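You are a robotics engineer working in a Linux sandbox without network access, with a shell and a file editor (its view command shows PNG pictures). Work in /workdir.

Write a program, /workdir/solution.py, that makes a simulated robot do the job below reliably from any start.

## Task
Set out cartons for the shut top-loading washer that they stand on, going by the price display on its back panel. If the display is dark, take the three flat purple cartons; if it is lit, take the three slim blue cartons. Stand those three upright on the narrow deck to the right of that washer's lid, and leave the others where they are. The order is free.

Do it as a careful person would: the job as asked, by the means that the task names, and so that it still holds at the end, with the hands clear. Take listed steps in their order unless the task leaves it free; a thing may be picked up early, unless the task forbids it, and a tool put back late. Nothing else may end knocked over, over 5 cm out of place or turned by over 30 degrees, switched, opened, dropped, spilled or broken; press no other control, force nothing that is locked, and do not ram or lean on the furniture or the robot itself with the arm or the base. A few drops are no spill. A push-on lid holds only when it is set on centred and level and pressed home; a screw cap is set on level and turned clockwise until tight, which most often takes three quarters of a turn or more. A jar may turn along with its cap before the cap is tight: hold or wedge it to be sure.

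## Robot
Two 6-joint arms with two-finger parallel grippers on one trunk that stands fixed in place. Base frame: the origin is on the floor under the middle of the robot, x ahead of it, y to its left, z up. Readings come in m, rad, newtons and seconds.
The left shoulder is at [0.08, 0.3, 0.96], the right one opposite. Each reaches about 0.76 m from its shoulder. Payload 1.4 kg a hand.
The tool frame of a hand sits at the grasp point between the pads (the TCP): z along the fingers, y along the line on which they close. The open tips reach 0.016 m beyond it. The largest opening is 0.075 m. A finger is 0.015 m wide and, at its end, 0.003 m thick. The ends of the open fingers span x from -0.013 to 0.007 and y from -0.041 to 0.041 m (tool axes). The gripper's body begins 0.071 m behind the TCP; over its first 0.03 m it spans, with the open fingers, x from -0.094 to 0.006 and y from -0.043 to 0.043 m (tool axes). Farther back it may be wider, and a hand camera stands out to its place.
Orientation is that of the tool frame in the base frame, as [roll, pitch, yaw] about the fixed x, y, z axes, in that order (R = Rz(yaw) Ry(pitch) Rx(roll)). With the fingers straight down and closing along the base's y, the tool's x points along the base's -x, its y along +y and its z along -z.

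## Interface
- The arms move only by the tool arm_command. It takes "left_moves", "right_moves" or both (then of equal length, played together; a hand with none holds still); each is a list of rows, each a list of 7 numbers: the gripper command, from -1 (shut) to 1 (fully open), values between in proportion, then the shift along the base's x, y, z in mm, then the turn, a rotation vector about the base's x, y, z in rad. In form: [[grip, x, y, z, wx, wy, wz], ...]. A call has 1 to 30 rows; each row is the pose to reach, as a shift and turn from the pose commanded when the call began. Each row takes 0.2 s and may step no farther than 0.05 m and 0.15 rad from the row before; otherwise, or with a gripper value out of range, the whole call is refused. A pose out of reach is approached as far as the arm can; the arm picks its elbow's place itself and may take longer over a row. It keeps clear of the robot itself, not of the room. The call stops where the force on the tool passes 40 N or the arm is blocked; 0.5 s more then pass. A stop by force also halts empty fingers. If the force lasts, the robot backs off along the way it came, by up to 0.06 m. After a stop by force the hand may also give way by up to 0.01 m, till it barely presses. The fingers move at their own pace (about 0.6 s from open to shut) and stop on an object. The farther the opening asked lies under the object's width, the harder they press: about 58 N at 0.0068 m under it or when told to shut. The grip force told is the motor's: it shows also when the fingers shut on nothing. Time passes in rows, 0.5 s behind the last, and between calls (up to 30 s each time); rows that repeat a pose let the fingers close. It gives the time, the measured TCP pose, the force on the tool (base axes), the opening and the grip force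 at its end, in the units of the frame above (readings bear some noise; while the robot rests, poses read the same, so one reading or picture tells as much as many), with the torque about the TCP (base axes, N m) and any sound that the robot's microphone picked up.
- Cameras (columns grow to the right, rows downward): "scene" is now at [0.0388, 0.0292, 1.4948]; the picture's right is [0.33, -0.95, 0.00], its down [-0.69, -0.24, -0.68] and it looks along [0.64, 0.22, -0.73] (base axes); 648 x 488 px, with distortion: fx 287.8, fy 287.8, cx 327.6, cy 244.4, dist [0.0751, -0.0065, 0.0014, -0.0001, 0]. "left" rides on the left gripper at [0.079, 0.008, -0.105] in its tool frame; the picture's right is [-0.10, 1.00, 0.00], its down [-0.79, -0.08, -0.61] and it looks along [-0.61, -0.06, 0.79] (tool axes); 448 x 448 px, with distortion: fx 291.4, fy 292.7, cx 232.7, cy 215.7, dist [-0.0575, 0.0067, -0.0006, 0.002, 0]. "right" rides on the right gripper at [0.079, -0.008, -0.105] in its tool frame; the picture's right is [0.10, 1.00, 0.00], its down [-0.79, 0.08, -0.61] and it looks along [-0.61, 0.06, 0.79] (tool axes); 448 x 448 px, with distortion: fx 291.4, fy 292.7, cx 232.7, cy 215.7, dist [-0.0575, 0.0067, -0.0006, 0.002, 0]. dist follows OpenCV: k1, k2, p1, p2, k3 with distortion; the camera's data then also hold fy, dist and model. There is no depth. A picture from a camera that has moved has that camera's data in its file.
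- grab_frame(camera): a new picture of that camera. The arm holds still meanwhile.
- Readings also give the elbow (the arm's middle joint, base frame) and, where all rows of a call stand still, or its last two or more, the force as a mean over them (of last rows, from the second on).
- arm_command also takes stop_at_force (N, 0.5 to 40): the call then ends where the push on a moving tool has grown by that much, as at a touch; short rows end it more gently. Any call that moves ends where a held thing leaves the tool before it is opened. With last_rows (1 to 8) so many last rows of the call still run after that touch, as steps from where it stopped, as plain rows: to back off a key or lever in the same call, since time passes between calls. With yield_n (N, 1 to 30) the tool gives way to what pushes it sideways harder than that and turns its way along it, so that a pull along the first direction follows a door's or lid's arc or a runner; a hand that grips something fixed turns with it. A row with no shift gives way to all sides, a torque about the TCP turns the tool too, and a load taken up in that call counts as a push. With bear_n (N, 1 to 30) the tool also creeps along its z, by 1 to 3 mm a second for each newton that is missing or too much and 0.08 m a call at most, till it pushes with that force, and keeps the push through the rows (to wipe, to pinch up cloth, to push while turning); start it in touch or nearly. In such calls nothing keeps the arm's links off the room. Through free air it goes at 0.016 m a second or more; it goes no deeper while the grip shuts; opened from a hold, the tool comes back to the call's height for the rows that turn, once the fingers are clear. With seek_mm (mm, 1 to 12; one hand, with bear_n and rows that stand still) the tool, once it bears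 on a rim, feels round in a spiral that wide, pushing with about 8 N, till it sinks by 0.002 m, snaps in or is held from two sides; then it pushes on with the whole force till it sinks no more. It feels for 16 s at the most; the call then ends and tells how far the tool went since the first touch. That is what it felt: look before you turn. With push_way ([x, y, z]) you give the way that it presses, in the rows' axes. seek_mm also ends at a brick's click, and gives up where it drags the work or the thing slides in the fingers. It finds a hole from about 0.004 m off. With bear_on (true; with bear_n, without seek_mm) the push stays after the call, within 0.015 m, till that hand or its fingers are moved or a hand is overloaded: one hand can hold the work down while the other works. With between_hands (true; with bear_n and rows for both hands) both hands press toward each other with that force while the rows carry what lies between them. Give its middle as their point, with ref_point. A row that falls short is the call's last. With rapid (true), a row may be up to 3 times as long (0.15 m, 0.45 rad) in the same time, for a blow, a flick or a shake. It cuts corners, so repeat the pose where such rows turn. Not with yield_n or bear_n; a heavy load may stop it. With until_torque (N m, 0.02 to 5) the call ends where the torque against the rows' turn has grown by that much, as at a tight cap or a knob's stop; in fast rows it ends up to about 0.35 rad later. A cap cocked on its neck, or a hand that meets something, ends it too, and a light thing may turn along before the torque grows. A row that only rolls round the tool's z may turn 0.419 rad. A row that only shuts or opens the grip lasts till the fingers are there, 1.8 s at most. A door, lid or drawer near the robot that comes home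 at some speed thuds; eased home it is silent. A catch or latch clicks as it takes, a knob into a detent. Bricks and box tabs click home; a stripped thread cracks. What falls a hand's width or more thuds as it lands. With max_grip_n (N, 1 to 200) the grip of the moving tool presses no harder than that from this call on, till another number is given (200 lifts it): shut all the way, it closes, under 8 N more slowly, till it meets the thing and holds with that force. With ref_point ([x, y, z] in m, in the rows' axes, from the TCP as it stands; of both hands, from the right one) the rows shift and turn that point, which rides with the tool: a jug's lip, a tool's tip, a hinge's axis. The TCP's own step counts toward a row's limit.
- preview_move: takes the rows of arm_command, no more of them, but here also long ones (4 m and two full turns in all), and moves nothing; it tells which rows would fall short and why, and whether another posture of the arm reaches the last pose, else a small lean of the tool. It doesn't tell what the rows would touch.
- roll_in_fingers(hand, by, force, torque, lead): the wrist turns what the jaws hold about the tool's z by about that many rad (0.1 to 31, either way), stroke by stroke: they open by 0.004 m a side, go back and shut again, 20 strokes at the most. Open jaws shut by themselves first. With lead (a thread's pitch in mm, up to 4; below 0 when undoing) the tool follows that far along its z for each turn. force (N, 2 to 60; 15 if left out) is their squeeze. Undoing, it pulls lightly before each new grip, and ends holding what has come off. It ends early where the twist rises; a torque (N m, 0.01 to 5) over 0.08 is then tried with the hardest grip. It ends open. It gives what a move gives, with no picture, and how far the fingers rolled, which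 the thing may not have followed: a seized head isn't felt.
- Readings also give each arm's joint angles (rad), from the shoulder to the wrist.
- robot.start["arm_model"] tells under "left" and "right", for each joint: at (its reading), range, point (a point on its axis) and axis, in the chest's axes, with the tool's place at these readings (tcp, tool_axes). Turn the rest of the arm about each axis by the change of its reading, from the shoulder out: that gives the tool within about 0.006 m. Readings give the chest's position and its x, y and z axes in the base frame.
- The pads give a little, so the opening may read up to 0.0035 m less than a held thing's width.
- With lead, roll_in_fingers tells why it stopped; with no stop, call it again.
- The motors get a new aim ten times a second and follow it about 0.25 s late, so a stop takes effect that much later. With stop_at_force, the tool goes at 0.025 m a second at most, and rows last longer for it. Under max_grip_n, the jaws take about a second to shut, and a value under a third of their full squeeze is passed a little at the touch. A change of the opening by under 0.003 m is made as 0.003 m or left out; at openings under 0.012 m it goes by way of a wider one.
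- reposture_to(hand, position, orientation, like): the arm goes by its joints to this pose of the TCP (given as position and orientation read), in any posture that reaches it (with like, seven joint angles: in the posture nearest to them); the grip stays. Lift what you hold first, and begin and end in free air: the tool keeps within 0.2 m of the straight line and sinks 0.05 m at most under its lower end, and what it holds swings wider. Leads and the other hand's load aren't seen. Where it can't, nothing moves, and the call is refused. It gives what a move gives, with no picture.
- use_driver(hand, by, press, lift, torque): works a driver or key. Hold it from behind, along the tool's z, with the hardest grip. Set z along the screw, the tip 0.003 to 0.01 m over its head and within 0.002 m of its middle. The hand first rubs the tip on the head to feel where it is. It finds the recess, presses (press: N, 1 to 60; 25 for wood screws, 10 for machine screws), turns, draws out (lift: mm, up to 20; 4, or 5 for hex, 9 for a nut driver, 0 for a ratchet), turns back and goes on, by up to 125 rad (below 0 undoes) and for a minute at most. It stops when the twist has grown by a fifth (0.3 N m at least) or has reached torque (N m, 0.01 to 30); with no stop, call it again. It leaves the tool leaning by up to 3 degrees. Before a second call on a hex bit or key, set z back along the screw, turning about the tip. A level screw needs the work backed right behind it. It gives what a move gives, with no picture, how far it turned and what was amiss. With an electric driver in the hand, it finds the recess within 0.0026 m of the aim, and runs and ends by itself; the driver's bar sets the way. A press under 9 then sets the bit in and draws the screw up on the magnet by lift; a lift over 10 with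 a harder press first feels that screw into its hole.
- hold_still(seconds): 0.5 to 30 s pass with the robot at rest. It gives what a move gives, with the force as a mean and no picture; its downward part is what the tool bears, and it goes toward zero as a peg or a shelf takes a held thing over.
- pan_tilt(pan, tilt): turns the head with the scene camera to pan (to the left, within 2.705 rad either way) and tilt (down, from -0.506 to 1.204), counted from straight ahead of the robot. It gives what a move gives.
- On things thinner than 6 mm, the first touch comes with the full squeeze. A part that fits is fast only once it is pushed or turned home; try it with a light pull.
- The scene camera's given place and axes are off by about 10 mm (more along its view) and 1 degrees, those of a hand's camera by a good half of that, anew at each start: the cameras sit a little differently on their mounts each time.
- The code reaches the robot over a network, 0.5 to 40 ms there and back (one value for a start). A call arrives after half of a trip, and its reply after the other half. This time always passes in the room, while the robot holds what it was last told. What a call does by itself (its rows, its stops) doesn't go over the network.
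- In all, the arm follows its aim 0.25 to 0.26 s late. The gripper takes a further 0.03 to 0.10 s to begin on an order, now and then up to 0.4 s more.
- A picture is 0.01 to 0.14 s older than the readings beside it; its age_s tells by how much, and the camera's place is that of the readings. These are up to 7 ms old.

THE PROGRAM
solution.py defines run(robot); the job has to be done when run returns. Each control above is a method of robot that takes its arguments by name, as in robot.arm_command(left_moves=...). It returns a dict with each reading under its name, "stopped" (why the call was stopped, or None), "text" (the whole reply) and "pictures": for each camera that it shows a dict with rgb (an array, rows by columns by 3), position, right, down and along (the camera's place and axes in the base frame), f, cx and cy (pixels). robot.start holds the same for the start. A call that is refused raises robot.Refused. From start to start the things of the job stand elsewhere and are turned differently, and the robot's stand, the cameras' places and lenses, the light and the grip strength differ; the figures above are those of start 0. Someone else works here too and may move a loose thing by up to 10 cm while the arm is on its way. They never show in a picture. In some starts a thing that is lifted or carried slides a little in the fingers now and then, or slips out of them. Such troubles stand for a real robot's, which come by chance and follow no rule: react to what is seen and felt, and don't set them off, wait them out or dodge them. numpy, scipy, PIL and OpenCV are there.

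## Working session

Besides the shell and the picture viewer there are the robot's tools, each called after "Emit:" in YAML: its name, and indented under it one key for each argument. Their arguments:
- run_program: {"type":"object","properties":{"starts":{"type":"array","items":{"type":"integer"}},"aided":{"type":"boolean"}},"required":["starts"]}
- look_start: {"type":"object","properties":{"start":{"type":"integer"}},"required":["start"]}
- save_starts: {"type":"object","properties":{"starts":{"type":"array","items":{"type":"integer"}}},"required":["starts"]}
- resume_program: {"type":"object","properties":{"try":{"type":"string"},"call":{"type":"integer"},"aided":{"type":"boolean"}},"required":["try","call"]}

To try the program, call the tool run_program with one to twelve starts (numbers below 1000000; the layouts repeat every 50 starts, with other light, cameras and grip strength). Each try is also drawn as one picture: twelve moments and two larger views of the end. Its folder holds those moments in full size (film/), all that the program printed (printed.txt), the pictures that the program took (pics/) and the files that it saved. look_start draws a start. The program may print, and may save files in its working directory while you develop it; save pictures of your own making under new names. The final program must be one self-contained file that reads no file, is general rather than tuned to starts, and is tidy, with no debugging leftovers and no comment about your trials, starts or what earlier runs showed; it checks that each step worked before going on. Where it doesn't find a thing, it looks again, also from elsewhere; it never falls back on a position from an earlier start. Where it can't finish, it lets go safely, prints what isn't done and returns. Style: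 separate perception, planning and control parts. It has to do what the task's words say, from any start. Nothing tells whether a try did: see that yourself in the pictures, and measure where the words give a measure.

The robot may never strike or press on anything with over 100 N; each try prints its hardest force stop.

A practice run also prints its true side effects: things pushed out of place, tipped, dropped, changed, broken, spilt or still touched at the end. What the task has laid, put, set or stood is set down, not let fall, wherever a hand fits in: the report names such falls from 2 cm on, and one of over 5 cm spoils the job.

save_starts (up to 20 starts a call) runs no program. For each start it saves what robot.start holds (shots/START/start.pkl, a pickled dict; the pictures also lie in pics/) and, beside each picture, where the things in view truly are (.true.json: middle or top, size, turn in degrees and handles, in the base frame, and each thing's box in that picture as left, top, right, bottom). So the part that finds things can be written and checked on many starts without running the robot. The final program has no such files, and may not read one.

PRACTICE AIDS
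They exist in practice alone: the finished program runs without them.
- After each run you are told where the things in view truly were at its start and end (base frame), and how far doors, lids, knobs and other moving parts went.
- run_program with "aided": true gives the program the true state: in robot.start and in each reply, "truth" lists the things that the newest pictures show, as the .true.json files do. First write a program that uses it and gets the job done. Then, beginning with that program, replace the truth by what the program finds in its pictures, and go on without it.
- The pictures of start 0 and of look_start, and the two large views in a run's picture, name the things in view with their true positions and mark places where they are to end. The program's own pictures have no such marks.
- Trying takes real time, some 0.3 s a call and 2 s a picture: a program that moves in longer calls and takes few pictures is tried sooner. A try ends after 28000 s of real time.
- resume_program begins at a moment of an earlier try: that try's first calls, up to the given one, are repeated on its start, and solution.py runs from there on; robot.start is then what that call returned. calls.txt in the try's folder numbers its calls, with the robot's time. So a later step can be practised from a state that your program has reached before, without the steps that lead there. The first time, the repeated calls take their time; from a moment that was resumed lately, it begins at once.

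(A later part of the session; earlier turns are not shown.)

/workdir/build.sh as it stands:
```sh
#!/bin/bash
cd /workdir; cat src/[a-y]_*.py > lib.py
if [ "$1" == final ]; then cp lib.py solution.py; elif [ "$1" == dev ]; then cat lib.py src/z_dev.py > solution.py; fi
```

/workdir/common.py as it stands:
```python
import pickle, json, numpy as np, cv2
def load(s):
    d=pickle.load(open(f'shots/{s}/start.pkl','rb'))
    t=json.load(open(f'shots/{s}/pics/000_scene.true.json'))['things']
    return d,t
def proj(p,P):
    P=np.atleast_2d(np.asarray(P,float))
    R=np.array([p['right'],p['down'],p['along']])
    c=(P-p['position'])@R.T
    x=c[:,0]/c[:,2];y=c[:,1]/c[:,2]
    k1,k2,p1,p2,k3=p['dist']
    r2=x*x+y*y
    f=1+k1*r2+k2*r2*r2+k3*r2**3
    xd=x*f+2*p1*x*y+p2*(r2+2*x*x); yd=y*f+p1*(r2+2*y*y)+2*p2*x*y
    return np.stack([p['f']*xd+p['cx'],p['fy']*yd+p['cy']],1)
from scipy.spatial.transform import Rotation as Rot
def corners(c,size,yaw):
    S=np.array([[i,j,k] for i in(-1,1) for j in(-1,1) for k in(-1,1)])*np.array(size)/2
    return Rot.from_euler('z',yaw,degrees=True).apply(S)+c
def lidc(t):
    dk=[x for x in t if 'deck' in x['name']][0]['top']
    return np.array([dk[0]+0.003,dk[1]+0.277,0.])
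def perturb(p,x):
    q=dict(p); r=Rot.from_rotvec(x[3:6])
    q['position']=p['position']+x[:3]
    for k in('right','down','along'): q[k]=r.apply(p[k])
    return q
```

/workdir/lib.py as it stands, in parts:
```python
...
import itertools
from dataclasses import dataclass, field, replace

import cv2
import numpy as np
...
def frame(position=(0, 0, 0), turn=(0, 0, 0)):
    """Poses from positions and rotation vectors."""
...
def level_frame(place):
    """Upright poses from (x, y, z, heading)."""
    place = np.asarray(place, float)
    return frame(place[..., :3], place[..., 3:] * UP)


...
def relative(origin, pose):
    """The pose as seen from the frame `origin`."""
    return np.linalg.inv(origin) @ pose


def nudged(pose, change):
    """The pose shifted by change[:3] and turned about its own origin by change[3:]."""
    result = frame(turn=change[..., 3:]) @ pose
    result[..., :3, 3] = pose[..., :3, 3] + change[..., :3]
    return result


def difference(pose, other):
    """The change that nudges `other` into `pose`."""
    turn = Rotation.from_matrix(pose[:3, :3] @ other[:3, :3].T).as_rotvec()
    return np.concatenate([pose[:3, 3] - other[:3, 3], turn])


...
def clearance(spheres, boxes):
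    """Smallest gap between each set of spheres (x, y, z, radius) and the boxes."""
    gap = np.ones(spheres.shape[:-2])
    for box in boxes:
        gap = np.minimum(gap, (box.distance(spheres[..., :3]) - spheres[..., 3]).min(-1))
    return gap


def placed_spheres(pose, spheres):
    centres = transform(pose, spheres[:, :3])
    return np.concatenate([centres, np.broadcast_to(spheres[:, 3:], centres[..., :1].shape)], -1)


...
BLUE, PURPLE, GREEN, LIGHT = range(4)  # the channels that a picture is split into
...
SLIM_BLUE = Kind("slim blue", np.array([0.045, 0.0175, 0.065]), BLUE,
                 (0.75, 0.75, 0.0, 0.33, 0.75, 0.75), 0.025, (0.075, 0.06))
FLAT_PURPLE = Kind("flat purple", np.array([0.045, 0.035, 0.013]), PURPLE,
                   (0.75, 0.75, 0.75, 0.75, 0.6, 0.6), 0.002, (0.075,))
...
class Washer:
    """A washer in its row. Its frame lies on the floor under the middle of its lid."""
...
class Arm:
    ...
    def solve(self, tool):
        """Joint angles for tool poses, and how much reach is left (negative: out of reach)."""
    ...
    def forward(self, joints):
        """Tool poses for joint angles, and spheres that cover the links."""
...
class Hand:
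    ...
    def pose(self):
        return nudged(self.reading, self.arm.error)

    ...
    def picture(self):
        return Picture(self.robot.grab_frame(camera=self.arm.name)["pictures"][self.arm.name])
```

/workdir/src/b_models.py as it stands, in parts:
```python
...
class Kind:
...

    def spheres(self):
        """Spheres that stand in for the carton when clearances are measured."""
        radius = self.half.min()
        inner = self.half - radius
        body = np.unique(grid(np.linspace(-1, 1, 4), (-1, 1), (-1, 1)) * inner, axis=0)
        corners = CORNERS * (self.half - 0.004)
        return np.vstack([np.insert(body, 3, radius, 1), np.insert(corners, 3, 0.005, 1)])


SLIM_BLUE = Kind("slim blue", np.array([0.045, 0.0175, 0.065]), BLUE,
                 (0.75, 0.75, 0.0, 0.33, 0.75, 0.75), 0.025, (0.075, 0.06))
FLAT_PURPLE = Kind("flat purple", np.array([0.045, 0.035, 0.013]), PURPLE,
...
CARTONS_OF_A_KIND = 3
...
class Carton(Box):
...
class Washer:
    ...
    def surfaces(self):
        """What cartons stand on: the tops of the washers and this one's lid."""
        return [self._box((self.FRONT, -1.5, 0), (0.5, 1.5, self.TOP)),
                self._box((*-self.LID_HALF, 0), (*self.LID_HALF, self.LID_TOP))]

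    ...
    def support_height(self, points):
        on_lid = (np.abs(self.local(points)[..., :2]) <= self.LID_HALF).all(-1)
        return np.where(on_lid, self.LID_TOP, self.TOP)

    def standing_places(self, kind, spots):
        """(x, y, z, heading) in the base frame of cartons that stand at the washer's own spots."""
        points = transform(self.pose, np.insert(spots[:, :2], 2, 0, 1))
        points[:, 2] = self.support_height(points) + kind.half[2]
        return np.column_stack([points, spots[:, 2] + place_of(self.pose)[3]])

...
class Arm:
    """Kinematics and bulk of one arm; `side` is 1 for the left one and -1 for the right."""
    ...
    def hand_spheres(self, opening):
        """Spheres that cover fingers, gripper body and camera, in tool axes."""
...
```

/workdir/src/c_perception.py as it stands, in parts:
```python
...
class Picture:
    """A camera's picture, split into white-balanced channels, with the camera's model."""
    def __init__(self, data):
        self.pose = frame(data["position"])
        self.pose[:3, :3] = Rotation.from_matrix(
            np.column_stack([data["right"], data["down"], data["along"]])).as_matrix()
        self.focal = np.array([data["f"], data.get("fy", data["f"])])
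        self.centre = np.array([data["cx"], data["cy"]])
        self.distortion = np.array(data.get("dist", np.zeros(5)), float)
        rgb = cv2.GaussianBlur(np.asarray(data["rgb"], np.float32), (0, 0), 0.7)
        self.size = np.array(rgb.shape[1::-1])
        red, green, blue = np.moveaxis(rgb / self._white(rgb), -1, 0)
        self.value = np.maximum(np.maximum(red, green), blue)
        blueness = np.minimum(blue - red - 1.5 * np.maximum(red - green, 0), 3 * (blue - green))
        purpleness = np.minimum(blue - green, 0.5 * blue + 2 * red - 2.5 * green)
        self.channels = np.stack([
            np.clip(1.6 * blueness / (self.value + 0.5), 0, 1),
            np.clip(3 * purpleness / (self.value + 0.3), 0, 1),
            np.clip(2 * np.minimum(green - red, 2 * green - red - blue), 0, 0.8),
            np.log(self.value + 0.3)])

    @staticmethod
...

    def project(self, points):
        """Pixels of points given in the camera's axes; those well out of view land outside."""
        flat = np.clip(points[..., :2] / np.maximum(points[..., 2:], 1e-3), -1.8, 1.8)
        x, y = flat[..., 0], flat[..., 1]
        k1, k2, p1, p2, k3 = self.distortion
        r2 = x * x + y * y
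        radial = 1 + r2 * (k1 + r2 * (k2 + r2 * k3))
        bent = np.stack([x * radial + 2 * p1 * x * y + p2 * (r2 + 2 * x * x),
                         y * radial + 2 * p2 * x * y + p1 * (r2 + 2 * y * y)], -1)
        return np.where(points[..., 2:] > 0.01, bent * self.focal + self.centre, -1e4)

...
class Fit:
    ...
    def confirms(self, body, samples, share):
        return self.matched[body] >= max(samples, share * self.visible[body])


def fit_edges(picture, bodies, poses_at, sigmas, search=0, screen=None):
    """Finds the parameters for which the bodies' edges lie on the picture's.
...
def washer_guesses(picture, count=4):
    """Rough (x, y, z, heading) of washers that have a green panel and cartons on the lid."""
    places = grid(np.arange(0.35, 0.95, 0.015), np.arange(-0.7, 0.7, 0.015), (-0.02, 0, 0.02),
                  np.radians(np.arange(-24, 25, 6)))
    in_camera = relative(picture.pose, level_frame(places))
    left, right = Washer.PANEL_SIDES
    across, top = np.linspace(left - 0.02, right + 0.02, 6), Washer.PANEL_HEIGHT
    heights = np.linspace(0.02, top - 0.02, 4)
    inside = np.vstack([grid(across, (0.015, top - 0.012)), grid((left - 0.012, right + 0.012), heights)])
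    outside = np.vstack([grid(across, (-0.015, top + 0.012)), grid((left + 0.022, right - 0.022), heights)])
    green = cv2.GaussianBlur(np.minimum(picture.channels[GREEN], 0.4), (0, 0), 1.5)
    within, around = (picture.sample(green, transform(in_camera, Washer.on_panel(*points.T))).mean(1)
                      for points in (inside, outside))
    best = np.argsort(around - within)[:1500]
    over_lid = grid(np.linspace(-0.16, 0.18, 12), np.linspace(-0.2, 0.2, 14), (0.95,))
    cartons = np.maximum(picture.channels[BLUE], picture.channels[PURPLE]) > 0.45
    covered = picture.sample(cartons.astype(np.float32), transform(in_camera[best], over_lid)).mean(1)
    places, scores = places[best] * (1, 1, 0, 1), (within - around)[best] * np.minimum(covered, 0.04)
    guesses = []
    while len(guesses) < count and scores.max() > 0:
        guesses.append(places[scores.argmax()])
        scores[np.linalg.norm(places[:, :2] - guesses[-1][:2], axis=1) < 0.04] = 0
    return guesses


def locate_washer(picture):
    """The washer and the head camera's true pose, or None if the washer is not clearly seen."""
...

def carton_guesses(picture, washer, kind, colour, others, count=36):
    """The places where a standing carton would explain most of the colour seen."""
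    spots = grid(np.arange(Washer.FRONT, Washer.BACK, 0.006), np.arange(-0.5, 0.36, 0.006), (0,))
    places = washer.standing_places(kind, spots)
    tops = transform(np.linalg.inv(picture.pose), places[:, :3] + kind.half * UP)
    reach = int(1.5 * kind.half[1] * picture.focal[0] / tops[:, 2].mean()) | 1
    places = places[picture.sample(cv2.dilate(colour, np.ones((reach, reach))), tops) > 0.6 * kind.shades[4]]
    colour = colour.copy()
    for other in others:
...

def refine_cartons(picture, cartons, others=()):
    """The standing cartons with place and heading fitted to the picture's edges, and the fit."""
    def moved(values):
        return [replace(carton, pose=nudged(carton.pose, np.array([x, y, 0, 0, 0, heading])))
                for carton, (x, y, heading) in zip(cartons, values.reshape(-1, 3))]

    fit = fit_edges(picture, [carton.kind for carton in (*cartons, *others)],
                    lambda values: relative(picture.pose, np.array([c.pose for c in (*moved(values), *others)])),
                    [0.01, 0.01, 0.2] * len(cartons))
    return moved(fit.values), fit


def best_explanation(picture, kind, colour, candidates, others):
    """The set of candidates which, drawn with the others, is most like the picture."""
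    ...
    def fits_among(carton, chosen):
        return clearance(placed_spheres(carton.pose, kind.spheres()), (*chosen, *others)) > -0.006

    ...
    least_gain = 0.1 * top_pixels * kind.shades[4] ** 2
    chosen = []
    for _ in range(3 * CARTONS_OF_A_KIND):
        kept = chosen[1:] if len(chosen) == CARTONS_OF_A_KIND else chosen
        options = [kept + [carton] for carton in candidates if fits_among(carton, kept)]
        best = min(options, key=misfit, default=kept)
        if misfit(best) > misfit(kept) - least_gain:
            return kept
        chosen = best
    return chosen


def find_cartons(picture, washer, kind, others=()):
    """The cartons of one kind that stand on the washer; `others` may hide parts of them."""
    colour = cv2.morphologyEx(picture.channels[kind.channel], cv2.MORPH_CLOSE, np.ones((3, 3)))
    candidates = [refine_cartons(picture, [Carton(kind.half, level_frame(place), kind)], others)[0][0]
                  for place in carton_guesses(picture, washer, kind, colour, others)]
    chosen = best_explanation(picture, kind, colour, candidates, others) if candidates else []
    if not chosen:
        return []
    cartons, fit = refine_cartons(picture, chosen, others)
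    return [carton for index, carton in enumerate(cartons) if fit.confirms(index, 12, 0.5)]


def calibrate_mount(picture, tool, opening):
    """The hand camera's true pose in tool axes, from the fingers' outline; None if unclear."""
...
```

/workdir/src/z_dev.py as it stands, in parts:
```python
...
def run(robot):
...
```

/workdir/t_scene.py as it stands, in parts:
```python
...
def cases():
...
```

View /workdir/w/dbg.png

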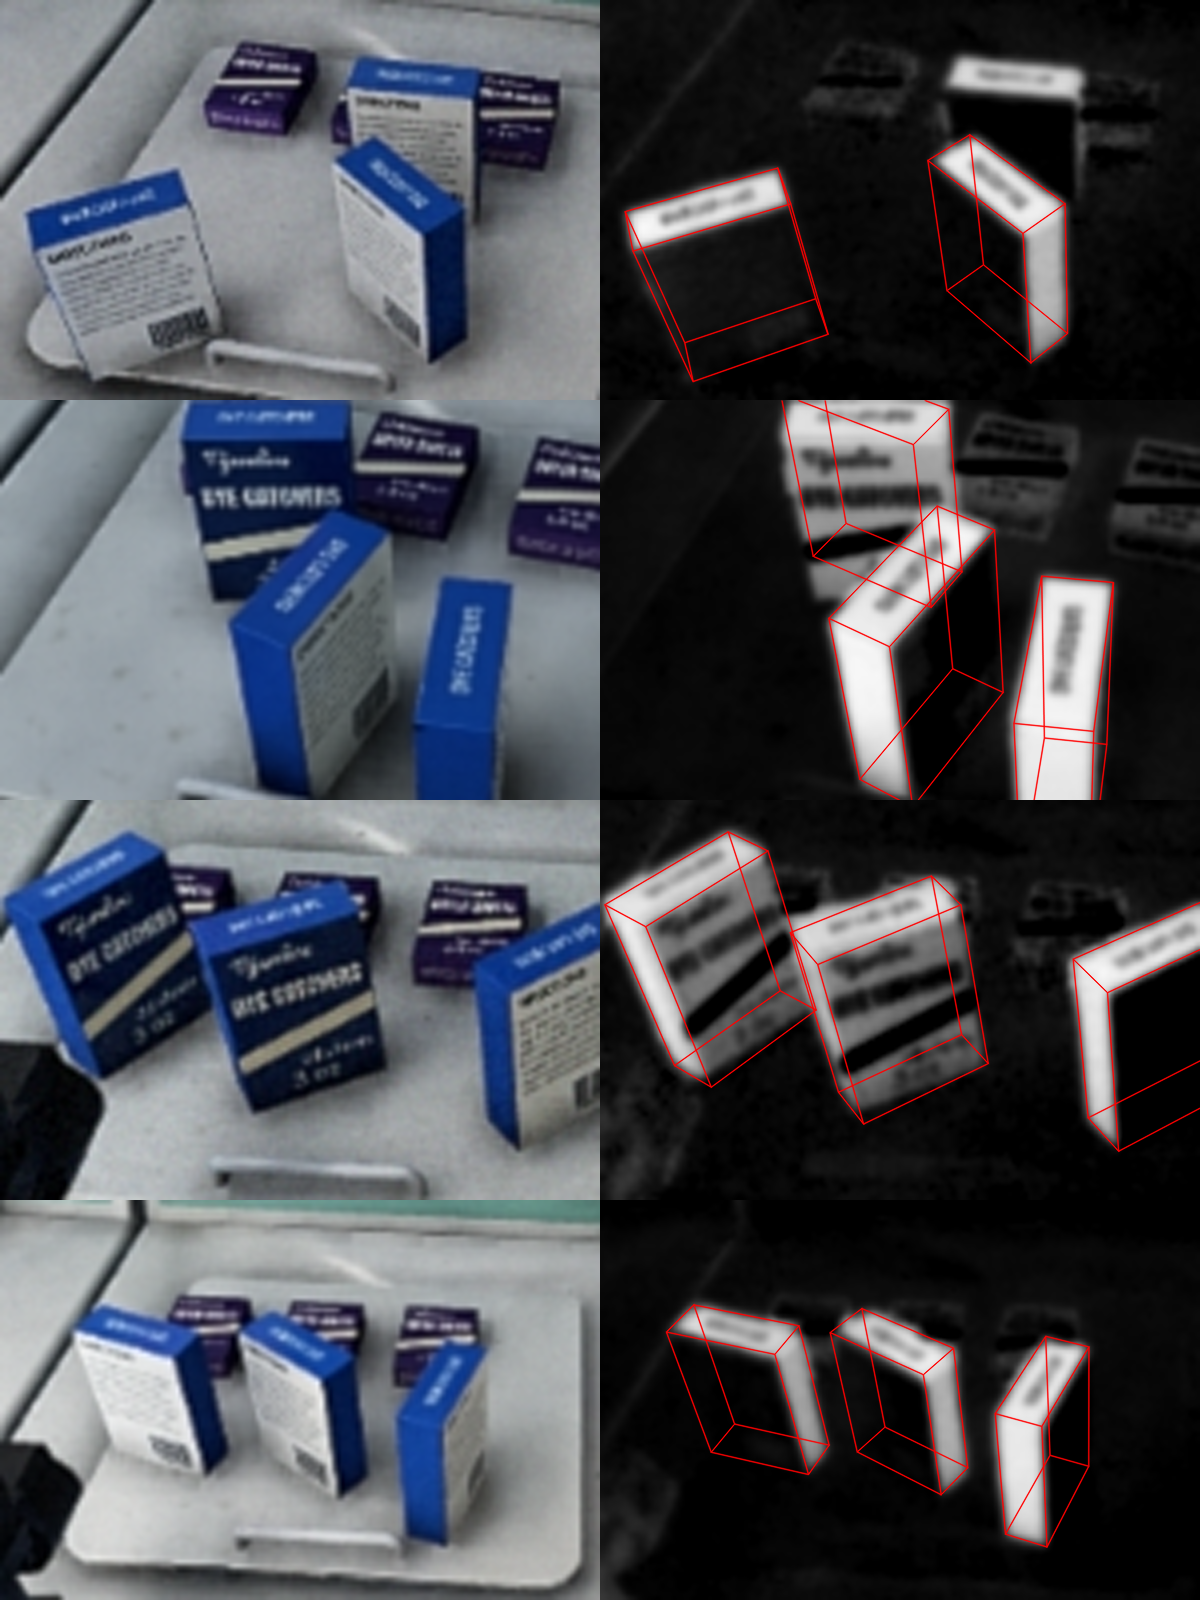

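```bash
cd /workdir && python - <<'EOF'
s=open('src/c_perception.py').read()
s=s.replace("others, count=36):","others, count=12):")
a=s.index('    candidates = [refine_cartons(picture, [Carton('); b=s.index('    if not chosen:')
s=s[:a]+'''    candidates, chosen = [], []
    for turn in range(CARTONS_OF_A_KIND + 2):  # look for one more, or for one anew, given the rest
        given = [*others, *(chosen if len(chosen) < CARTONS_OF_A_KIND else np.roll(chosen, turn)[1:])]
        candidates += [refine_cartons(picture, [Carton(kind.half, level_frame(place), kind)], given)[0][0]
                       for place in carton_guesses(picture, washer, kind, colour, given)]
        chosen = best_explanation(picture, kind, colour, candidates, others) if candidates else []
'''+s[b:]
s=s.replace('''        chosen = best
    return chosen
''','''        chosen = best
    return sorted(chosen, key=lambda carton: carton.pose[1, 3])
''')
open('src/c_perception.py','w').write(s)
s=open('src/b_models.py').read()
s=s.replace("(0.75, 0.75, 0.0, 0.33, 0.75, 0.75)","(0.82, 0.82, 0.0, 0.45, 0.82, 0.82)")
open('src/b_models.py','w').write(s)
EOF
./build.sh; export OMP_NUM_THREADS=1; python t_scene.py
```

```text
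4 3 2 dry MISSING
5 3 2 dry MISSING
6 3 3 ('dye', array([ 4.3, -0.3,  9. ]))
7 3 2 dry MISSING
9 2 3 ('dry', array([ 7.9, 15.8, 87.3]))
11 3 2 ('dye', array([12.9,  7.9, -0.2]))
12 3 1 ('dye', array([1.2, 0.3, 9.9])) dry MISSING dry MISSING
14 3 2 dry MISSING
17 2 3 ('dry', array([ -8.7, -10.2, -89. ]))
21 2 2 dry MISSING
23 3 1 ('dye', array([-0.9, -0.6,  6.2]))
25 3 2 ('dye', array([3.8, 3.3, 7.1])) ('dye', array([2.1, 2.7, 5.7])) ('dry', array([  4.6,  13.1, -86.7])) dry MISSING
26 3 3 ('dry', array([-11.7, -14.9, -22.4]))
31 2 3 ('dry', array([ 7.4, 14.9, 88.1]))
34 3 2 dry MISSING
36 3 2 ('dye', array([-6. , -2.3,  3.4]))
40 3 2 ('dye', array([ 0.1,  0.2, -5. ]))
42 3 1 dry MISSING dry MISSING
46 2 1 dry MISSING
47 3 2 ('dye', array([-0.8,  0. ,  5.1])) dry MISSING
49 2 3 dye MISSING ('dry', array([22. ,  1. ,  3.8]))
53 3 3 ('dye', array([5. , 0.8, 1.5]))
54 3 2 dry MISSING
55 3 2 dry MISSING
58 3 3 ('dye', array([ 1.2,  1.4, -5.9]))
59 2 3 ('dry', array([ 6.2, 15.7, 86.9]))
008_start23 3 1 ('dye', array([-1.1, -0.8,  5.7]))
008_start36 3 2 ('dye', array([-5.4, -1.9,  2.6]))
[ 1.5 -0.3  0.3] [1.5 0.8 1.3] [1.8 1.2 1.6] [ 0  7 21 38] 5.08073159420129
```

```bash
cd /workdir && python - <<'EOF'
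s=open('src/c_perception.py').read()
s=s.replace('''        self.channels = np.stack([
            np.clip(1.6 * blueness / (self.value + 0.5), 0, 1),
            np.clip(3 * purpleness / (self.value + 0.3), 0, 1),
            np.clip(2 * np.minimum(green - red, 2 * green - red - blue), 0, 0.8),
            np.log(self.value + 0.3)])
''','''        greenness = np.minimum(green - red, 2 * green - red - blue)
        self.channels = np.stack([np.clip(1.3 * blueness, 0, 1.2), np.clip(4 * purpleness, 0, 1),
                                  np.clip(2 * greenness, 0, 0.8), np.log(self.value + 0.3)])
''')
s=s.replace('''    def project(self, points):''','''    def colour(self, kind):
        """How strongly each pixel has a kind's colour, in light or shade, with small print closed over."""
        strength = self.channels[kind.channel] * 1.2 / (self.value + 0.5)
        return cv2.morphologyEx(np.minimum(strength, 1), cv2.MORPH_CLOSE, np.ones((3, 3)))

    def project(self, points):''')
s=s.replace("colour = cv2.morphologyEx(picture.channels[kind.channel], cv2.MORPH_CLOSE, np.ones((3, 3)))","colour = picture.colour(kind)")
s=s.replace("np.maximum(picture.channels[BLUE], picture.channels[PURPLE]) > 0.45","np.maximum(picture.colour(SLIM_BLUE), picture.colour(FLAT_PURPLE)) > 0.45")
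open('src/c_perception.py','w').write(s)
EOF
./build.sh; export OMP_NUM_THREADS=1; python t_scene.py | grep -v '^[0-9]* 3 . dry MISSING$' & python - <<'EOF'
from lib import *
import pickle,cProfile,pstats
s,pic,t,Wp,cam,sp=pickle.load(open('w/cases.pkl','rb'))[-1]; P=Picture(pic); P.pose=cam; W=Washer(Wp)
cProfile.run('B=find_cartons(P,W,SLIM_BLUE); Q=find_cartons(P,W,FLAT_PURPLE,B)','/tmp/p')
pstats.Stats('/tmp/p').sort_stats('cumtime').print_stats(14)
EOF
wait
```

```text
Sat Jan  2 12:59:53 2027    /tmp/p

         1658840 function calls (1658836 primitive calls) in 5.882 seconds

   Ordered by: cumulative time
   List reduced from 235 to 14 due to restriction <14>

   ncalls  tottime  percall  cumtime  percall filename:lineno(function)
        1    0.000    0.000    5.885    5.885 {built-in method builtins.exec}
        1    0.000    0.000    5.885    5.885 <string>:1(<module>)
        2    0.002    0.001    5.885    2.942 /workdir/lib.py:717(find_cartons)
       10    0.197    0.020    2.909    0.291 /workdir/lib.py:632(carton_guesses)
       60    0.004    0.000    1.970    0.033 /workdir/lib.py:459(sample)
       92    0.001    0.000    1.709    0.019 /workdir/lib.py:667(refine_cartons)
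       92    0.084    0.001    1.702    0.018 /workdir/lib.py:527(fit_edges)
     3003    1.354    0.000    1.480    0.000 /workdir/lib.py:436(project)
       10    0.004    0.000    1.258    0.126 /workdir/lib.py:679(best_explanation)
      368    0.033    0.000    0.966    0.003 /workdir/lib.py:485(visible_edges)
     1280    0.152    0.000    0.761    0.001 /workdir/lib.py:156(edges)
     1044    0.718    0.001    0.718    0.001 {built-in method scipy.ndimage._nd_image.geometric_transform}
     1980    0.007    0.000    0.623    0.000 /workdir/lib.py:700(fits_among)


2 2 3 ('dye', array([5.1, 0.7, 0.1]))
6 3 3 ('dye', array([-0. , -0.6,  6.4]))
7 3 2 dry MISSING ('dry', array([11.1, 17.6, 86.3]))
9 2 3 ('dry', array([10.6, 19.6, 81.8]))
11 3 2 ('dye', array([13.2,  8. , -0.7]))
12 3 1 ('dye', array([-0.1, -0.3,  5.8])) dry MISSING dry MISSING
17 2 3 ('dry', array([ -9.6,  -9.3, -89.8]))
21 2 2 dry MISSING
25 3 3 ('dye', array([2.1, 2.1, 5.3]))
26 3 3 ('dry', array([-10.1, -10. , -88.5]))
38 3 2 ('dry', array([10.6, 19.8, 87. ]))
42 3 1 dry MISSING dry MISSING
46 2 1 dry MISSING
47 2 2 dye MISSING dry MISSING ('dry', array([  4.6,  10.5, -89.5]))
59 2 3 ('dry', array([ 5.7, 19.5, 88.9]))
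[ 1.  -0.3  0.1] [1.  0.7 0.9] [1.9 1.5 1.8] [ 0  5 19 42] 4.790519642107414
```

```bash
cd /workdir && export OMP_NUM_THREADS=1; python dbg2.py 11 47 6
```

```text
11 [ 97  54 118] [ 80  50 109] [1, 1, 0]
47 [ 82 118  65] [81 46 53] [2, 1, 1]
6 [118 104 118] [92 82 84] [0, 0, 0]
```

View /workdir/w/dbg.png

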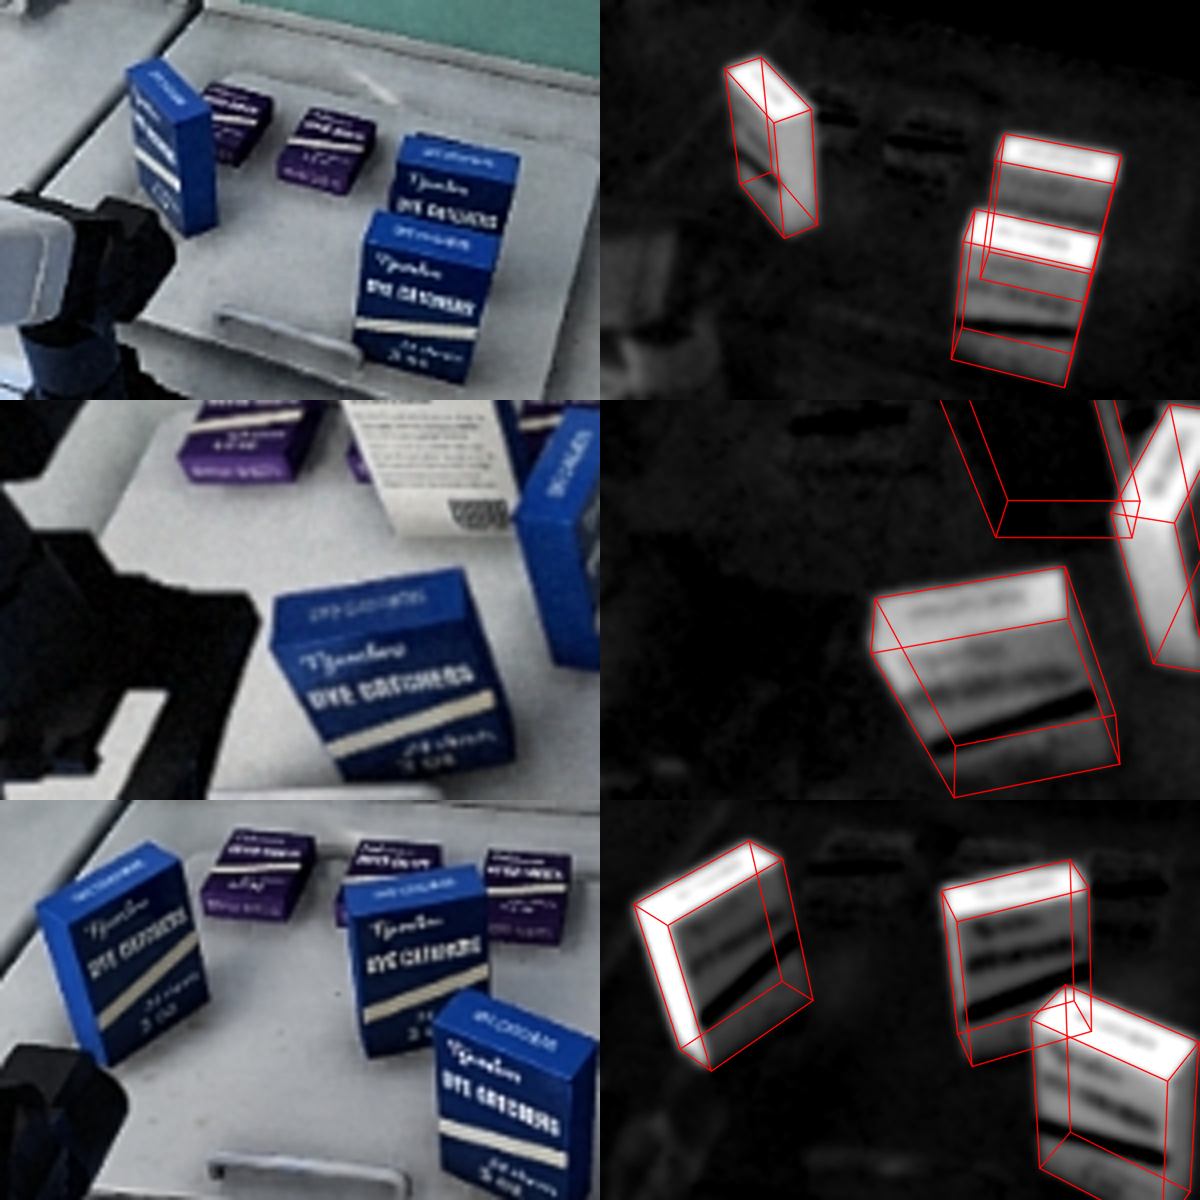

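```bash
cd /workdir && python - <<'EOF'
s=open('src/c_perception.py').read()
s=s.replace('''        candidates += [refine_cartons(picture, [Carton(kind.half, level_frame(place), kind)], given)[0][0]
                       for place in carton_guesses(picture, washer, kind, colour, given)]
''','''        for place in carton_guesses(picture, washer, kind, colour, given):
            refined, _ = refine_cartons(picture, [Carton(kind.half, level_frame(place), kind)], given)
            candidates += filter(washer.supports, refined)
''')
s=s.replace("fit.confirms(index, 12, 0.5)","fit.confirms(index, 12, 0.3)")
s=s.replace('''def refine_cartons(picture, cartons, others=()):
    """The standing cartons with place and heading fitted to the picture's edges, and the fit."""
    def moved(values):
        return [replace(carton, pose=nudged(carton.pose, np.array([x, y, 0, 0, 0, heading])))
                for carton, (x, y, heading) in zip(cartons, values.reshape(-1, 3))]

    fit = fit_edges(picture, [carton.kind for carton in (*cartons, *others)],
                    lambda values: relative(picture.pose, np.array([c.pose for c in (*moved(values), *others)])),
                    [0.01, 0.01, 0.2] * len(cartons))
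    return moved(fit.values), fit
''','''def slid(cartons, values):
    """The poses of standing cartons, each moved by its three values: along x, along y and about z."""
    changes = np.insert(values.reshape(-1, 3), [2, 2, 2], 0, axis=1)
    return nudged(np.array([carton.pose for carton in cartons]).reshape(-1, 4, 4), changes)


def refine_cartons(picture, cartons, others=()):
    """The standing cartons with place and heading fitted to the picture's edges, and the fit."""
    def poses_at(values):
        return relative(picture.pose, np.array([*slid(cartons, values), *(other.pose for other in others)]))

    fit = fit_edges(picture, [carton.kind for carton in (*cartons, *others)], poses_at,
                    [0.01, 0.01, 0.2] * len(cartons))
    return [replace(carton, pose=pose) for carton, pose in zip(cartons, slid(cartons, fit.values))], fit
''')
s+='''def locate_hand(picture, tool, mount, screen, washer, cartons, doubt):
    """Fits the tool's true pose, and the cartons' places, to a picture of the hand's camera.

    `doubt` says how far (m, rad) the tool may be from the given pose. Body 0 of the fit is the washer.
    """
    def poses_at(values):
        return relative(nudged(tool, values[:6]) @ mount, np.array([washer.pose, *slid(cartons, values[6:])]))

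    sigmas = [*np.repeat(doubt, 3), *[0.003, 0.003, 0.05] * len(cartons)]
    search = round(2.5 * picture.focal[0] * np.hypot(doubt[0] / 0.2, doubt[1]))
    fit = fit_edges(picture, [Washer, *(carton.kind for carton in cartons)], poses_at, sigmas, search, screen)
    return nudged(tool, fit.values[:6]), slid(cartons, fit.values[6:]), fit


'''
open('src/c_perception.py','w').write(s)
s=open('src/b_models.py').read()
s=s.replace('''    def standing_places(self''','''    def supports(self, carton):
        """Whether a carton rests on the surface under its middle, without cutting into the lid."""
        base = carton.pose[2, 3] - carton.half[2]
        gap = clearance(placed_spheres(carton.pose, carton.kind.spheres), self.surfaces())
        return abs(base - self.support_height(carton.pose[:3, 3])) < 0.003 and gap > -0.005

    def standing_places(self''')
s=s.replace('''    def spheres(self):
        """Spheres that stand in''','''    @cached_property
    def spheres(self):
        """Spheres that stand in''')
open('src/b_models.py','w').write(s)
s=open('src/a_geometry.py').read()
s=s.replace("field, replace\n","field, replace\nfrom functools import cached_property\n")
open('src/a_geometry.py','w').write(s)
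EOF
sed -i 's/kind.spheres()/kind.spheres/g' src/*.py; ./build.sh; cat > t_hand.py <<'EOF'
from lib import *
import pickle,sys,time
np.set_printoptions(suppress=True,linewidth=200,precision=1)
def reading(r,n): return frame(r[n+'_position'],Rotation.from_euler('xyz',r[n+'_orientation']).as_rotvec())
OUT=[]
for f in sys.argv[1:]:
    L=pickle.load(open(f+'/log.pkl','rb')); st=L[0][2]
    r=[r for n,k,r in L if n=='grab_frame' and k['camera']=='scene'][0]
    P=Picture(r['pictures']['scene']); W,P.pose=locate_washer(P); B=find_cartons(P,W,SLIM_BLUE); B+=find_cartons(P,W,FLAT_PURPLE,B)
    dk=[x for x in r['truth'] if 'deck' in x['name']][0]['top']; sh=W.pose[:3,3]-[dk[0]+.003,dk[1]+.277,0]
    print(f,sh*1000)
    M={n:calibrate_mount(Picture(st['pictures'][n]),reading(st,n),.075) for n in('left','right')}
    for n,k,r in L:
        if 'left_position' in r: last=r
        if n=='grab_frame' and k['camera']!='scene':
            h=k['camera']; arm=Arm(h,1 if h=='left' else -1); T=reading(last,h); t=time.time()
            tool,_,fit=locate_hand(Picture(r['pictures'][h]),T,M[h],placed_spheres(np.linalg.inv(M[h]),arm.hand_spheres(.075)),W,B,(.008,.04))
            e=difference(tool,T); e[:3]-=sh; q=np.delete(last[h+'_joint angles'],2)
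            OUT.append((f,h,q,T,e,fit.matched.sum()/fit.visible.sum()))
            print(' ',h[0],np.degrees(q).round(),'mm',e[:3]*1000,'deg',np.degrees(e[3:]),'tool',np.degrees(e[3:]@T[:3,:3]),fit.matched.sum(),'/',fit.visible.sum())
pickle.dump(OUT,open('w/herr.pkl','wb'))
EOF
export OMP_NUM_THREADS=1; python t_hand.py runs/008*
```

```text
runs/008_start21 [14.9  8.   0. ]
  l [ -6. -18.  88.  75.  90.   0.] mm [-7.5  0.4 15.9] deg [ 0.5 -6.1 -1.2] tool [ 0.8 -6.1  0.9] 419 / 458
  l [25. 12. 56. 71. 90.  0.] mm [-9.  -7.1 18.8] deg [-2.1 -5.1 -1.1] tool [ 0.6 -5.5  1.1] 317 / 352
  l [ 19. -13.  87.  76.  82. -14.] mm [-6.7 -6.7 14.4] deg [-2.2 -5.7 -1.4] tool [-0.5 -5.9  1.9] 354 / 441
  l [ 46.  17.  58.  61.  81. -10.] mm [-15.4 -20.9  12. ] deg [-3.4 -4.8 -0.6] tool [-1.4 -5.4  2.2] 109 / 126
  l [  2.  -7.  81.  84. 103.  30.] mm [-4.3 -5.3 11.4] deg [-0.7 -5.7 -1.3] tool [ 3.6 -4.6 -0.3] 388 / 424
  r [57. 17. 59. 59. 90.  0.] mm [-5.1 -5.9 -7.1] deg [-0.8  2.  -3.3] tool [1.5 1.7 3.2] 400 / 443
  r [ 52.  17.  54.  83. 128.  53.] mm [-6.8 -3.8 -2. ] deg [ 0.6 -0.9 -2.2] tool [ 1.  -0.8  2.1] 300 / 340
runs/008_start23 [2.2 8.3 0. ]
  l [-13.   4.  69.  72.  90.   0.] mm [-4.7 -0.4  0. ] deg [ 0.3  1.6 -0. ] tool [-0.5  1.5  0.4] 339 / 476
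  l [15. 20. 52. 58. 90.  0.] mm [-1.   3.1 -4.2] deg [1.3 1.1 0.2] tool [-0.8  1.4  0.7] 407 / 437
  l [  3.   7.  69.  78.  75. -28.] mm [-4.4  4.4  0.6] deg [ 1.   1.2 -0.3] tool [-0.   1.6  0.3] 395 / 485
  l [ 31.  32.  34.  72.  70. -21.] mm [ 0.8  3.1 -0.9] deg [2.  0.8 0.5] tool [-0.5  2.1 -0.1] 116 / 140
  l [-7. 16. 56. 85. 99. 21.] mm [-3.4 -4.4  1.9] deg [ 0.8  1.7 -0.2] tool [-1.3  1.   0.8] 237 / 365
  r [51. 35. 38. 52. 90. -0.] mm [-4.2 -7.3  0.8] deg [-1.6 -1.5  1. ] tool [ 0.4  0.3 -2.4] 257 / 354
  r [ 51.  28.  54.  52. 142.  37.] mm [-6.1 -0.3 -2.6] deg [-2.2 -0.7  1.2] tool [-0.2 -1.1 -2.4] 239 / 279
runs/008_start36 [-2.2 10.4  0. ]
  l [ 3.  2. 71. 72. 90. -0.] mm [-4.6 -0.7  5.6] deg [-0.6 -1.5  0.7] tool [-0.  -1.5 -0.9] 398 / 487
  l [25. 34. 29. 67. 90.  0.] mm [-2.7 -1.5  5.3] deg [-0.8 -0.8  0.5] tool [-0.1 -1.1 -0.6] 364 / 384
  l [ 21.  10.  65.  75.  84. -12.] mm [-3.7 -2.4  4. ] deg [-0.4 -1.3  0.8] tool [-0.7 -1.3 -0.5] 413 / 482
  l [ 41.  36.  35.  55.  75. -11.] mm [-3.8 -7.2  2.2] deg [-0.3 -0.5  0.9] tool [-0.9 -0.6 -0.3] 120 / 127
  l [ 14.   9.  68.  77. 113.  37.] mm [-3.4 -5.2  5.6] deg [-0.6 -1.7  0.6] tool [ 0.8 -1.2 -1.2] 316 / 390
  r [44. 25. 47. 63. 90.  1.] mm [-4.6 -8.4 -2.7] deg [-0.2  1.8 -3. ] tool [1.3 1.4 2.9] 388 / 529
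  r [ 36.  25.  46.  74. 120.  35.] mm [-8.8 -5.5 -2.2] deg [ 0.8 -0.5 -2. ] tool [ 0.8 -0.3  2. ] 302 / 387
runs/008_start42 [-0.9  4.4  0. ]
  l [-5. -8. 81. 72. 90.  0.] mm [-6.  -0.5  0.1] deg [-4.  -0.2  2.1] tool [ 2.   0.2 -4. ] 405 / 577
  l [22. 28. 33. 79. 89. -0.] mm [-6.5  4.1  2. ] deg [-3.1  1.9  1.8] tool [ 1.5  0.6 -3.7] 431 / 515
  l [ 15.  -4.  80.  76.  80. -17.] mm [-7.2  2.5  0.1] deg [-3.2  1.7  2.2] tool [ 2.  -0.4 -3.7] 380 / 558
  l [ 41.  27.  43.  67.  77. -13.] mm [-3.5  6.1  0.7] deg [-1.3  3.5  1.7] tool [ 1.4  0.6 -3.8] 116 / 143
  l [  2.   4.  70.  84. 103.  29.] mm [-4.5 -1.2  1.3] deg [-3.4 -0.1  2.4] tool [ 1.7  1.6 -3.5] 301 / 447
  r [52. 25. 47. 63. 90. -0.] mm [-6.3  5.1  7.2] deg [ 1.7 -2.2 -0.1] tool [ 0.5 -2.6 -0.4] 367 / 403
  r [ 46.  26.  41.  83. 126.  46.] mm [-9.  10.1  5.7] deg [ 1.8 -2.5  0.1] tool [-1.6 -2.2  1.5] 328 / 366
runs/008_start49 [-0.9  6.   0. ]
  l [  5. -18.  88.  75.  90.   0.] mm [-5.6  4.3  9.9] deg [ 1.3 -4.2  0.9] tool [-1.9 -4.   0.2] 464 / 522
  l [31. 19. 47. 74. 90.  0.] mm [-7.3 -4.9 12.8] deg [-0.2 -4.1  1.2] tool [-2.2 -3.6  0.3] 412 / 436
  l [ 30. -10.  85.  75.  88.  -4.] mm [-6.1 -2.7  9.3] deg [-0.  -4.7  0.8] tool [-2.7 -3.9  0.7] 461 / 509
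  l [51. 28. 43. 65. 84. -6.] mm [-4.7 -9.2 14.4] deg [-1.2 -3.4  1.3] tool [-2.5 -2.8  0.7] 121 / 137
  l [ 19. -11.  87.  80. 115.  43.] mm [-3.9 -2.6  8.8] deg [ 0.9 -4.8  0.2] tool [ 1.2 -4.6 -1. ] 380 / 422
  r [53. 19. 49. 76. 90. -0.] mm [ -4.8 -13.5  -5. ] deg [-0.8  2.7 -1. ] tool [-0.8  2.3  1.8] 383 / 517
  r [ 59.  24.  55.  51.  78. -10.] mm [ -1.3 -13.  -10.8] deg [-1.9  3.  -0.5] tool [-1.2  2.6  2.2] 155 / 211
  r [ 47.   7.  68.  76. 126.  46.] mm [-4.  -7.6 -4.6] deg [ 0.4  1.6 -0.3] tool [0.1 1.7 0.3] 340 / 416
runs/008_start7 [-16.7  -6.1   0. ]
  l [ -7. -18.  87.  75.  90.   0.] mm [-4.  -0.1 -5.1] deg [-1.1  3.3 -0.7] tool [1.  3.4 0.1] 395 / 536
  l [25. 13. 56. 71. 90.  0.] mm [-2.9  6.6 -6.8] deg [ 1.4  3.4 -0.8] tool [0.6 3.7 0.5] 398 / 438
  l [ 18. -14.  88.  77.  82. -14.] mm [-5.1  5.9 -5.1] deg [ 0.7  3.2 -0.7] tool [ 1.5  3.  -0. ] 452 / 538
  l [ 46.  17.  58.  61.  80. -10.] mm [ 5.  10.8 -6.4] deg [ 3.   3.  -0.8] tool [ 1.3  4.1 -0.2] 115 / 146
  l [  3.  -7.  81.  85. 103.  30.] mm [-5.8 -0.3 -0.9] deg [-0.7  3.6 -1. ] tool [-0.6  3.5  1.3] 309 / 397
  r [57. 17. 59. 59. 90.  0.] mm [ 0.3 -6.2 -2.9] deg [-2.9 -1.9  2.4] tool [ 0.5  1.4 -3.9] 350 / 463
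  r [ 52.  17.  54.  83. 128.  53.] mm [-4.4 -0.5 -1.3] deg [-3.5  0.5  2.5] tool [ 0.7 -0.  -4.3] 261 / 357
```

```bash
cd /workdir && export OMP_NUM_THREADS=1; python - <<'EOF'
from lib import *
import pickle
np.set_printoptions(suppress=True,linewidth=200,precision=1)
O=pickle.load(open('w/herr.pkl','rb'))
for f in sorted({o[0] for o in O}):
  for h in('left','right'):
    arm=Arm(h,1 if h=='left' else -1); D=[o for o in O if o[0]==f and o[1]==h]
    A=[];y=[]
    for _,_,q,T,e,_ in D:
        q=arm.solve(T)[0]; T0=arm.forward(q)[0]
        J=np.column_stack([difference(arm.forward(q+1e-4*s)[0],T0)/1e-4 for s in np.eye(6)]+list(np.eye(6)[:3]))
        A.append(J); y.append(e)
    w=1/np.repeat([.002,.007],3); S=np.array([.01,.015,.02,.04,.04,.04,.006,.004,.006])
    def est(idx):
        Aw=np.vstack([A[i]*w[:,None] for i in idx])*S; yw=np.concatenate([y[i]*w for i in idx])
        return S*np.linalg.solve(Aw.T@Aw+np.eye(9),Aw.T@yw)
    x=est(range(len(D))); R=np.array([y[i]-A[i]@x for i in range(len(D))])
    x0=est([0]); R0=np.array([y[i]-A[i]@x0 for i in range(1,len(D))]); C=np.array(y[1:])-y[0]
    n=lambda R:(round(1000*np.linalg.norm(R[:,:3],axis=1).max(),1),round(np.degrees(np.linalg.norm(R[:,3:],axis=1).max()),1))
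    print(f[9:],h[0],'dq',np.degrees(x[:6]),'shift',x[6:]*1000,'all %s %s'%n(R),'| from first: joint %s %s'%n(R0),'const %s %s'%n(C))
EOF
```

```text
start21 l dq [ 0.1  0.2 -1.6 -4.3 -0.5 -0.9] shift [-25.6  -1.3  -0.5] all 8.1 1.0 | from first: joint 22.6 1.3 const 23.1 4.1
start21 r dq [ 0.3 -0.2  0.3  1.3  1.5  3.2] shift [-3.4 -0.7 -2.5] all 2.0 0.6 | from first: joint 3.5 1.0 const 5.8 3.4
start23 l dq [-0.  -0.2  0.1  1.6  0.8 -0.5] shift [ 3.5 -2.   1.9] all 4.5 0.6 | from first: joint 5.0 0.9 const 6.6 1.9
start23 r dq [ 0.5 -0.3 -0.1  0.4  0.7 -2.1] shift [-1.9 -2.4 -3.8] all 4.5 0.7 | from first: joint 8.4 1.2 const 8.1 1.1
start36 l dq [-0.1  0.2 -0.4 -1.   0.3  0.6] shift [-8.5 -2.5  1.7] all 4.1 0.6 | from first: joint 9.7 1.0 const 7.4 1.0
start36 r dq [-0.  -0.5  0.1  1.4  1.1  2.6] shift [-2.9 -1.6 -3. ] all 2.5 0.8 | from first: joint 4.6 1.3 const 5.2 2.7
start42 l dq [-0.9 -0.5  0.   1.  -2.3  2.9] shift [-0.2  3.2 -0.4] all 2.1 0.7 | from first: joint 6.1 1.0 const 7.0 4.5
start42 r dq [ 0.5 -0.6 -0.4 -1.8  0.8  0.1] shift [-9.1  2.1 -3.7] all 3.7 0.3 | from first: joint 6.9 0.6 const 5.9 0.4
start49 l dq [ 0.6 -0.7 -0.5 -2.6  2.5  0.1] shift [-14.   -2.6  -0.4] all 3.3 0.7 | from first: joint 10.1 1.0 const 14.3 2.7
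start49 r dq [-0.  -0.2  0.1  2.5 -0.8  1.7] shift [ 4.7 -5.2 -2.5] all 3.8 0.8 | from first: joint 4.8 1.0 const 6.9 1.8
start7 l dq [-0.6  0.   0.4  3.2 -1.1 -0.9] shift [8.8 0.6 2.7] all 3.1 0.8 | from first: joint 10.0 1.2 const 14.2 4.2
start7 r dq [ 0.4  0.   0.2  0.9  0.6 -3.4] shift [-0.3  0.8  0.8] all 3.7 0.4 | from first: joint 7.2 0.6 const 7.5 2.5
```

```bash
cd /workdir && export OMP_NUM_THREADS=1; python - <<'EOF'
from lib import *
import pickle
np.set_printoptions(suppress=True,linewidth=200,precision=1)
O=pickle.load(open('w/herr.pkl','rb'))
def model(kind):
  RR=[];X=[]
  for f in sorted({o[0] for o in O}):
   for h in('left','right'):
    arm=Arm(h,1 if h=='left' else -1); D=[o for o in O if o[0]==f and o[1]==h]
    if h=='left': D.pop(3)
    A=[];y=[]
    for _,_,q,T,e,_ in D:
        q=arm.solve(T)[0]; T0=arm.forward(q)[0]
        J=np.column_stack([difference(arm.forward(q+1e-4*s)[0],T0)/1e-4 for s in np.eye(6)]+list(np.eye(6)[:3])+[np.r_[T0[:3,i],0,0,0] for i in range(3)])
        if kind=='pivot': J[:3,3:6]*=PV
        A.append(J); y.append(e)
    w=1/np.repeat([.002,.007],3); S=np.array([.006,.008,.01,.04,.04,.04,.006,.004,.004]+[.008 if kind=='tool' else 1e-6]*3)
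    def est(idx):
        Aw=np.vstack([A[i]*w[:,None] for i in idx])*S; yw=np.concatenate([y[i]*w for i in idx])
        return S*np.linalg.solve(Aw.T@Aw+np.eye(12),Aw.T@yw)
    x0=est([0]); RR+=[y[i]-A[i]@x0 for i in range(1,len(D))]; X.append(est(range(len(D))))
  RR=np.array(RR); print(kind,'rms',np.sqrt((RR**2).mean(0))*np.repeat([1000,57.3],3),'max',np.abs(RR).max(0)*np.repeat([1000,57.3],3)); X=np.array(X); print('   mean',X.mean(0)[6:]*1000,'sd',np.degrees(X.std(0)[:6]),X.std(0)[6:]*1000)
model('plain'); model('tool')
for PV in (1,.8,.6,.4): print(PV,end=' '); model('pivot')
EOF
```

```text
plain rms [2.  3.4 1.7 0.4 0.4 0.3] max [4.4 7.2 4.4 0.6 1.1 0.8]
   mean [-4.6 -0.5 -0.4  0.  -0.  -0. ] sd [0.2 0.3 0.2 2.1 1.2 2. ] [7.9 2.8 1.3 0.  0.  0. ]
tool rms [2.8 4.1 1.6 0.4 0.4 0.3] max [7.4 9.3 3.4 0.6 1.  0.7]
   mean [-2.3  0.1  0.4  3.3 -0.2 -2.9] sd [0.2 0.2 0.2 2.2 1.2 2.1] [7.8 2.2 0.8 1.3 1.8 1.3]
1 pivot rms [2.  3.4 1.7 0.4 0.4 0.3] max [4.4 7.2 4.4 0.6 1.1 0.8]
   mean [-4.6 -0.5 -0.4  0.  -0.  -0. ] sd [0.2 0.3 0.2 2.1 1.2 2. ] [7.9 2.8 1.3 0.  0.  0. ]
0.8 pivot rms [1.9 3.5 1.7 0.4 0.4 0.3] max [4.2 6.8 4.9 0.6 1.1 0.8]
   mean [-4.6 -0.8 -0.2  0.  -0.  -0. ] sd [0.2 0.2 0.2 2.2 1.2 2. ] [6.7 2.9 1.5 0.  0.  0. ]
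0.6 pivot rms [1.9 3.7 1.8 0.4 0.4 0.3] max [4.2 6.6 5.3 0.6 1.1 0.8]
   mean [-4.6 -1.2  0.   0.  -0.  -0. ] sd [0.2 0.2 0.3 2.2 1.2 2. ] [5.3 3.  1.9 0.  0.  0. ]
0.4 pivot rms [1.9 4.  1.9 0.4 0.4 0.3] max [4.2 7.2 5.6 0.6 1.1 0.8]
   mean [-4.5 -1.5  0.3  0.  -0.  -0. ] sd [0.2 0.2 0.4 2.1 1.2 2.1] [3.9 3.2 2.1 0.  0.  0. ]
```

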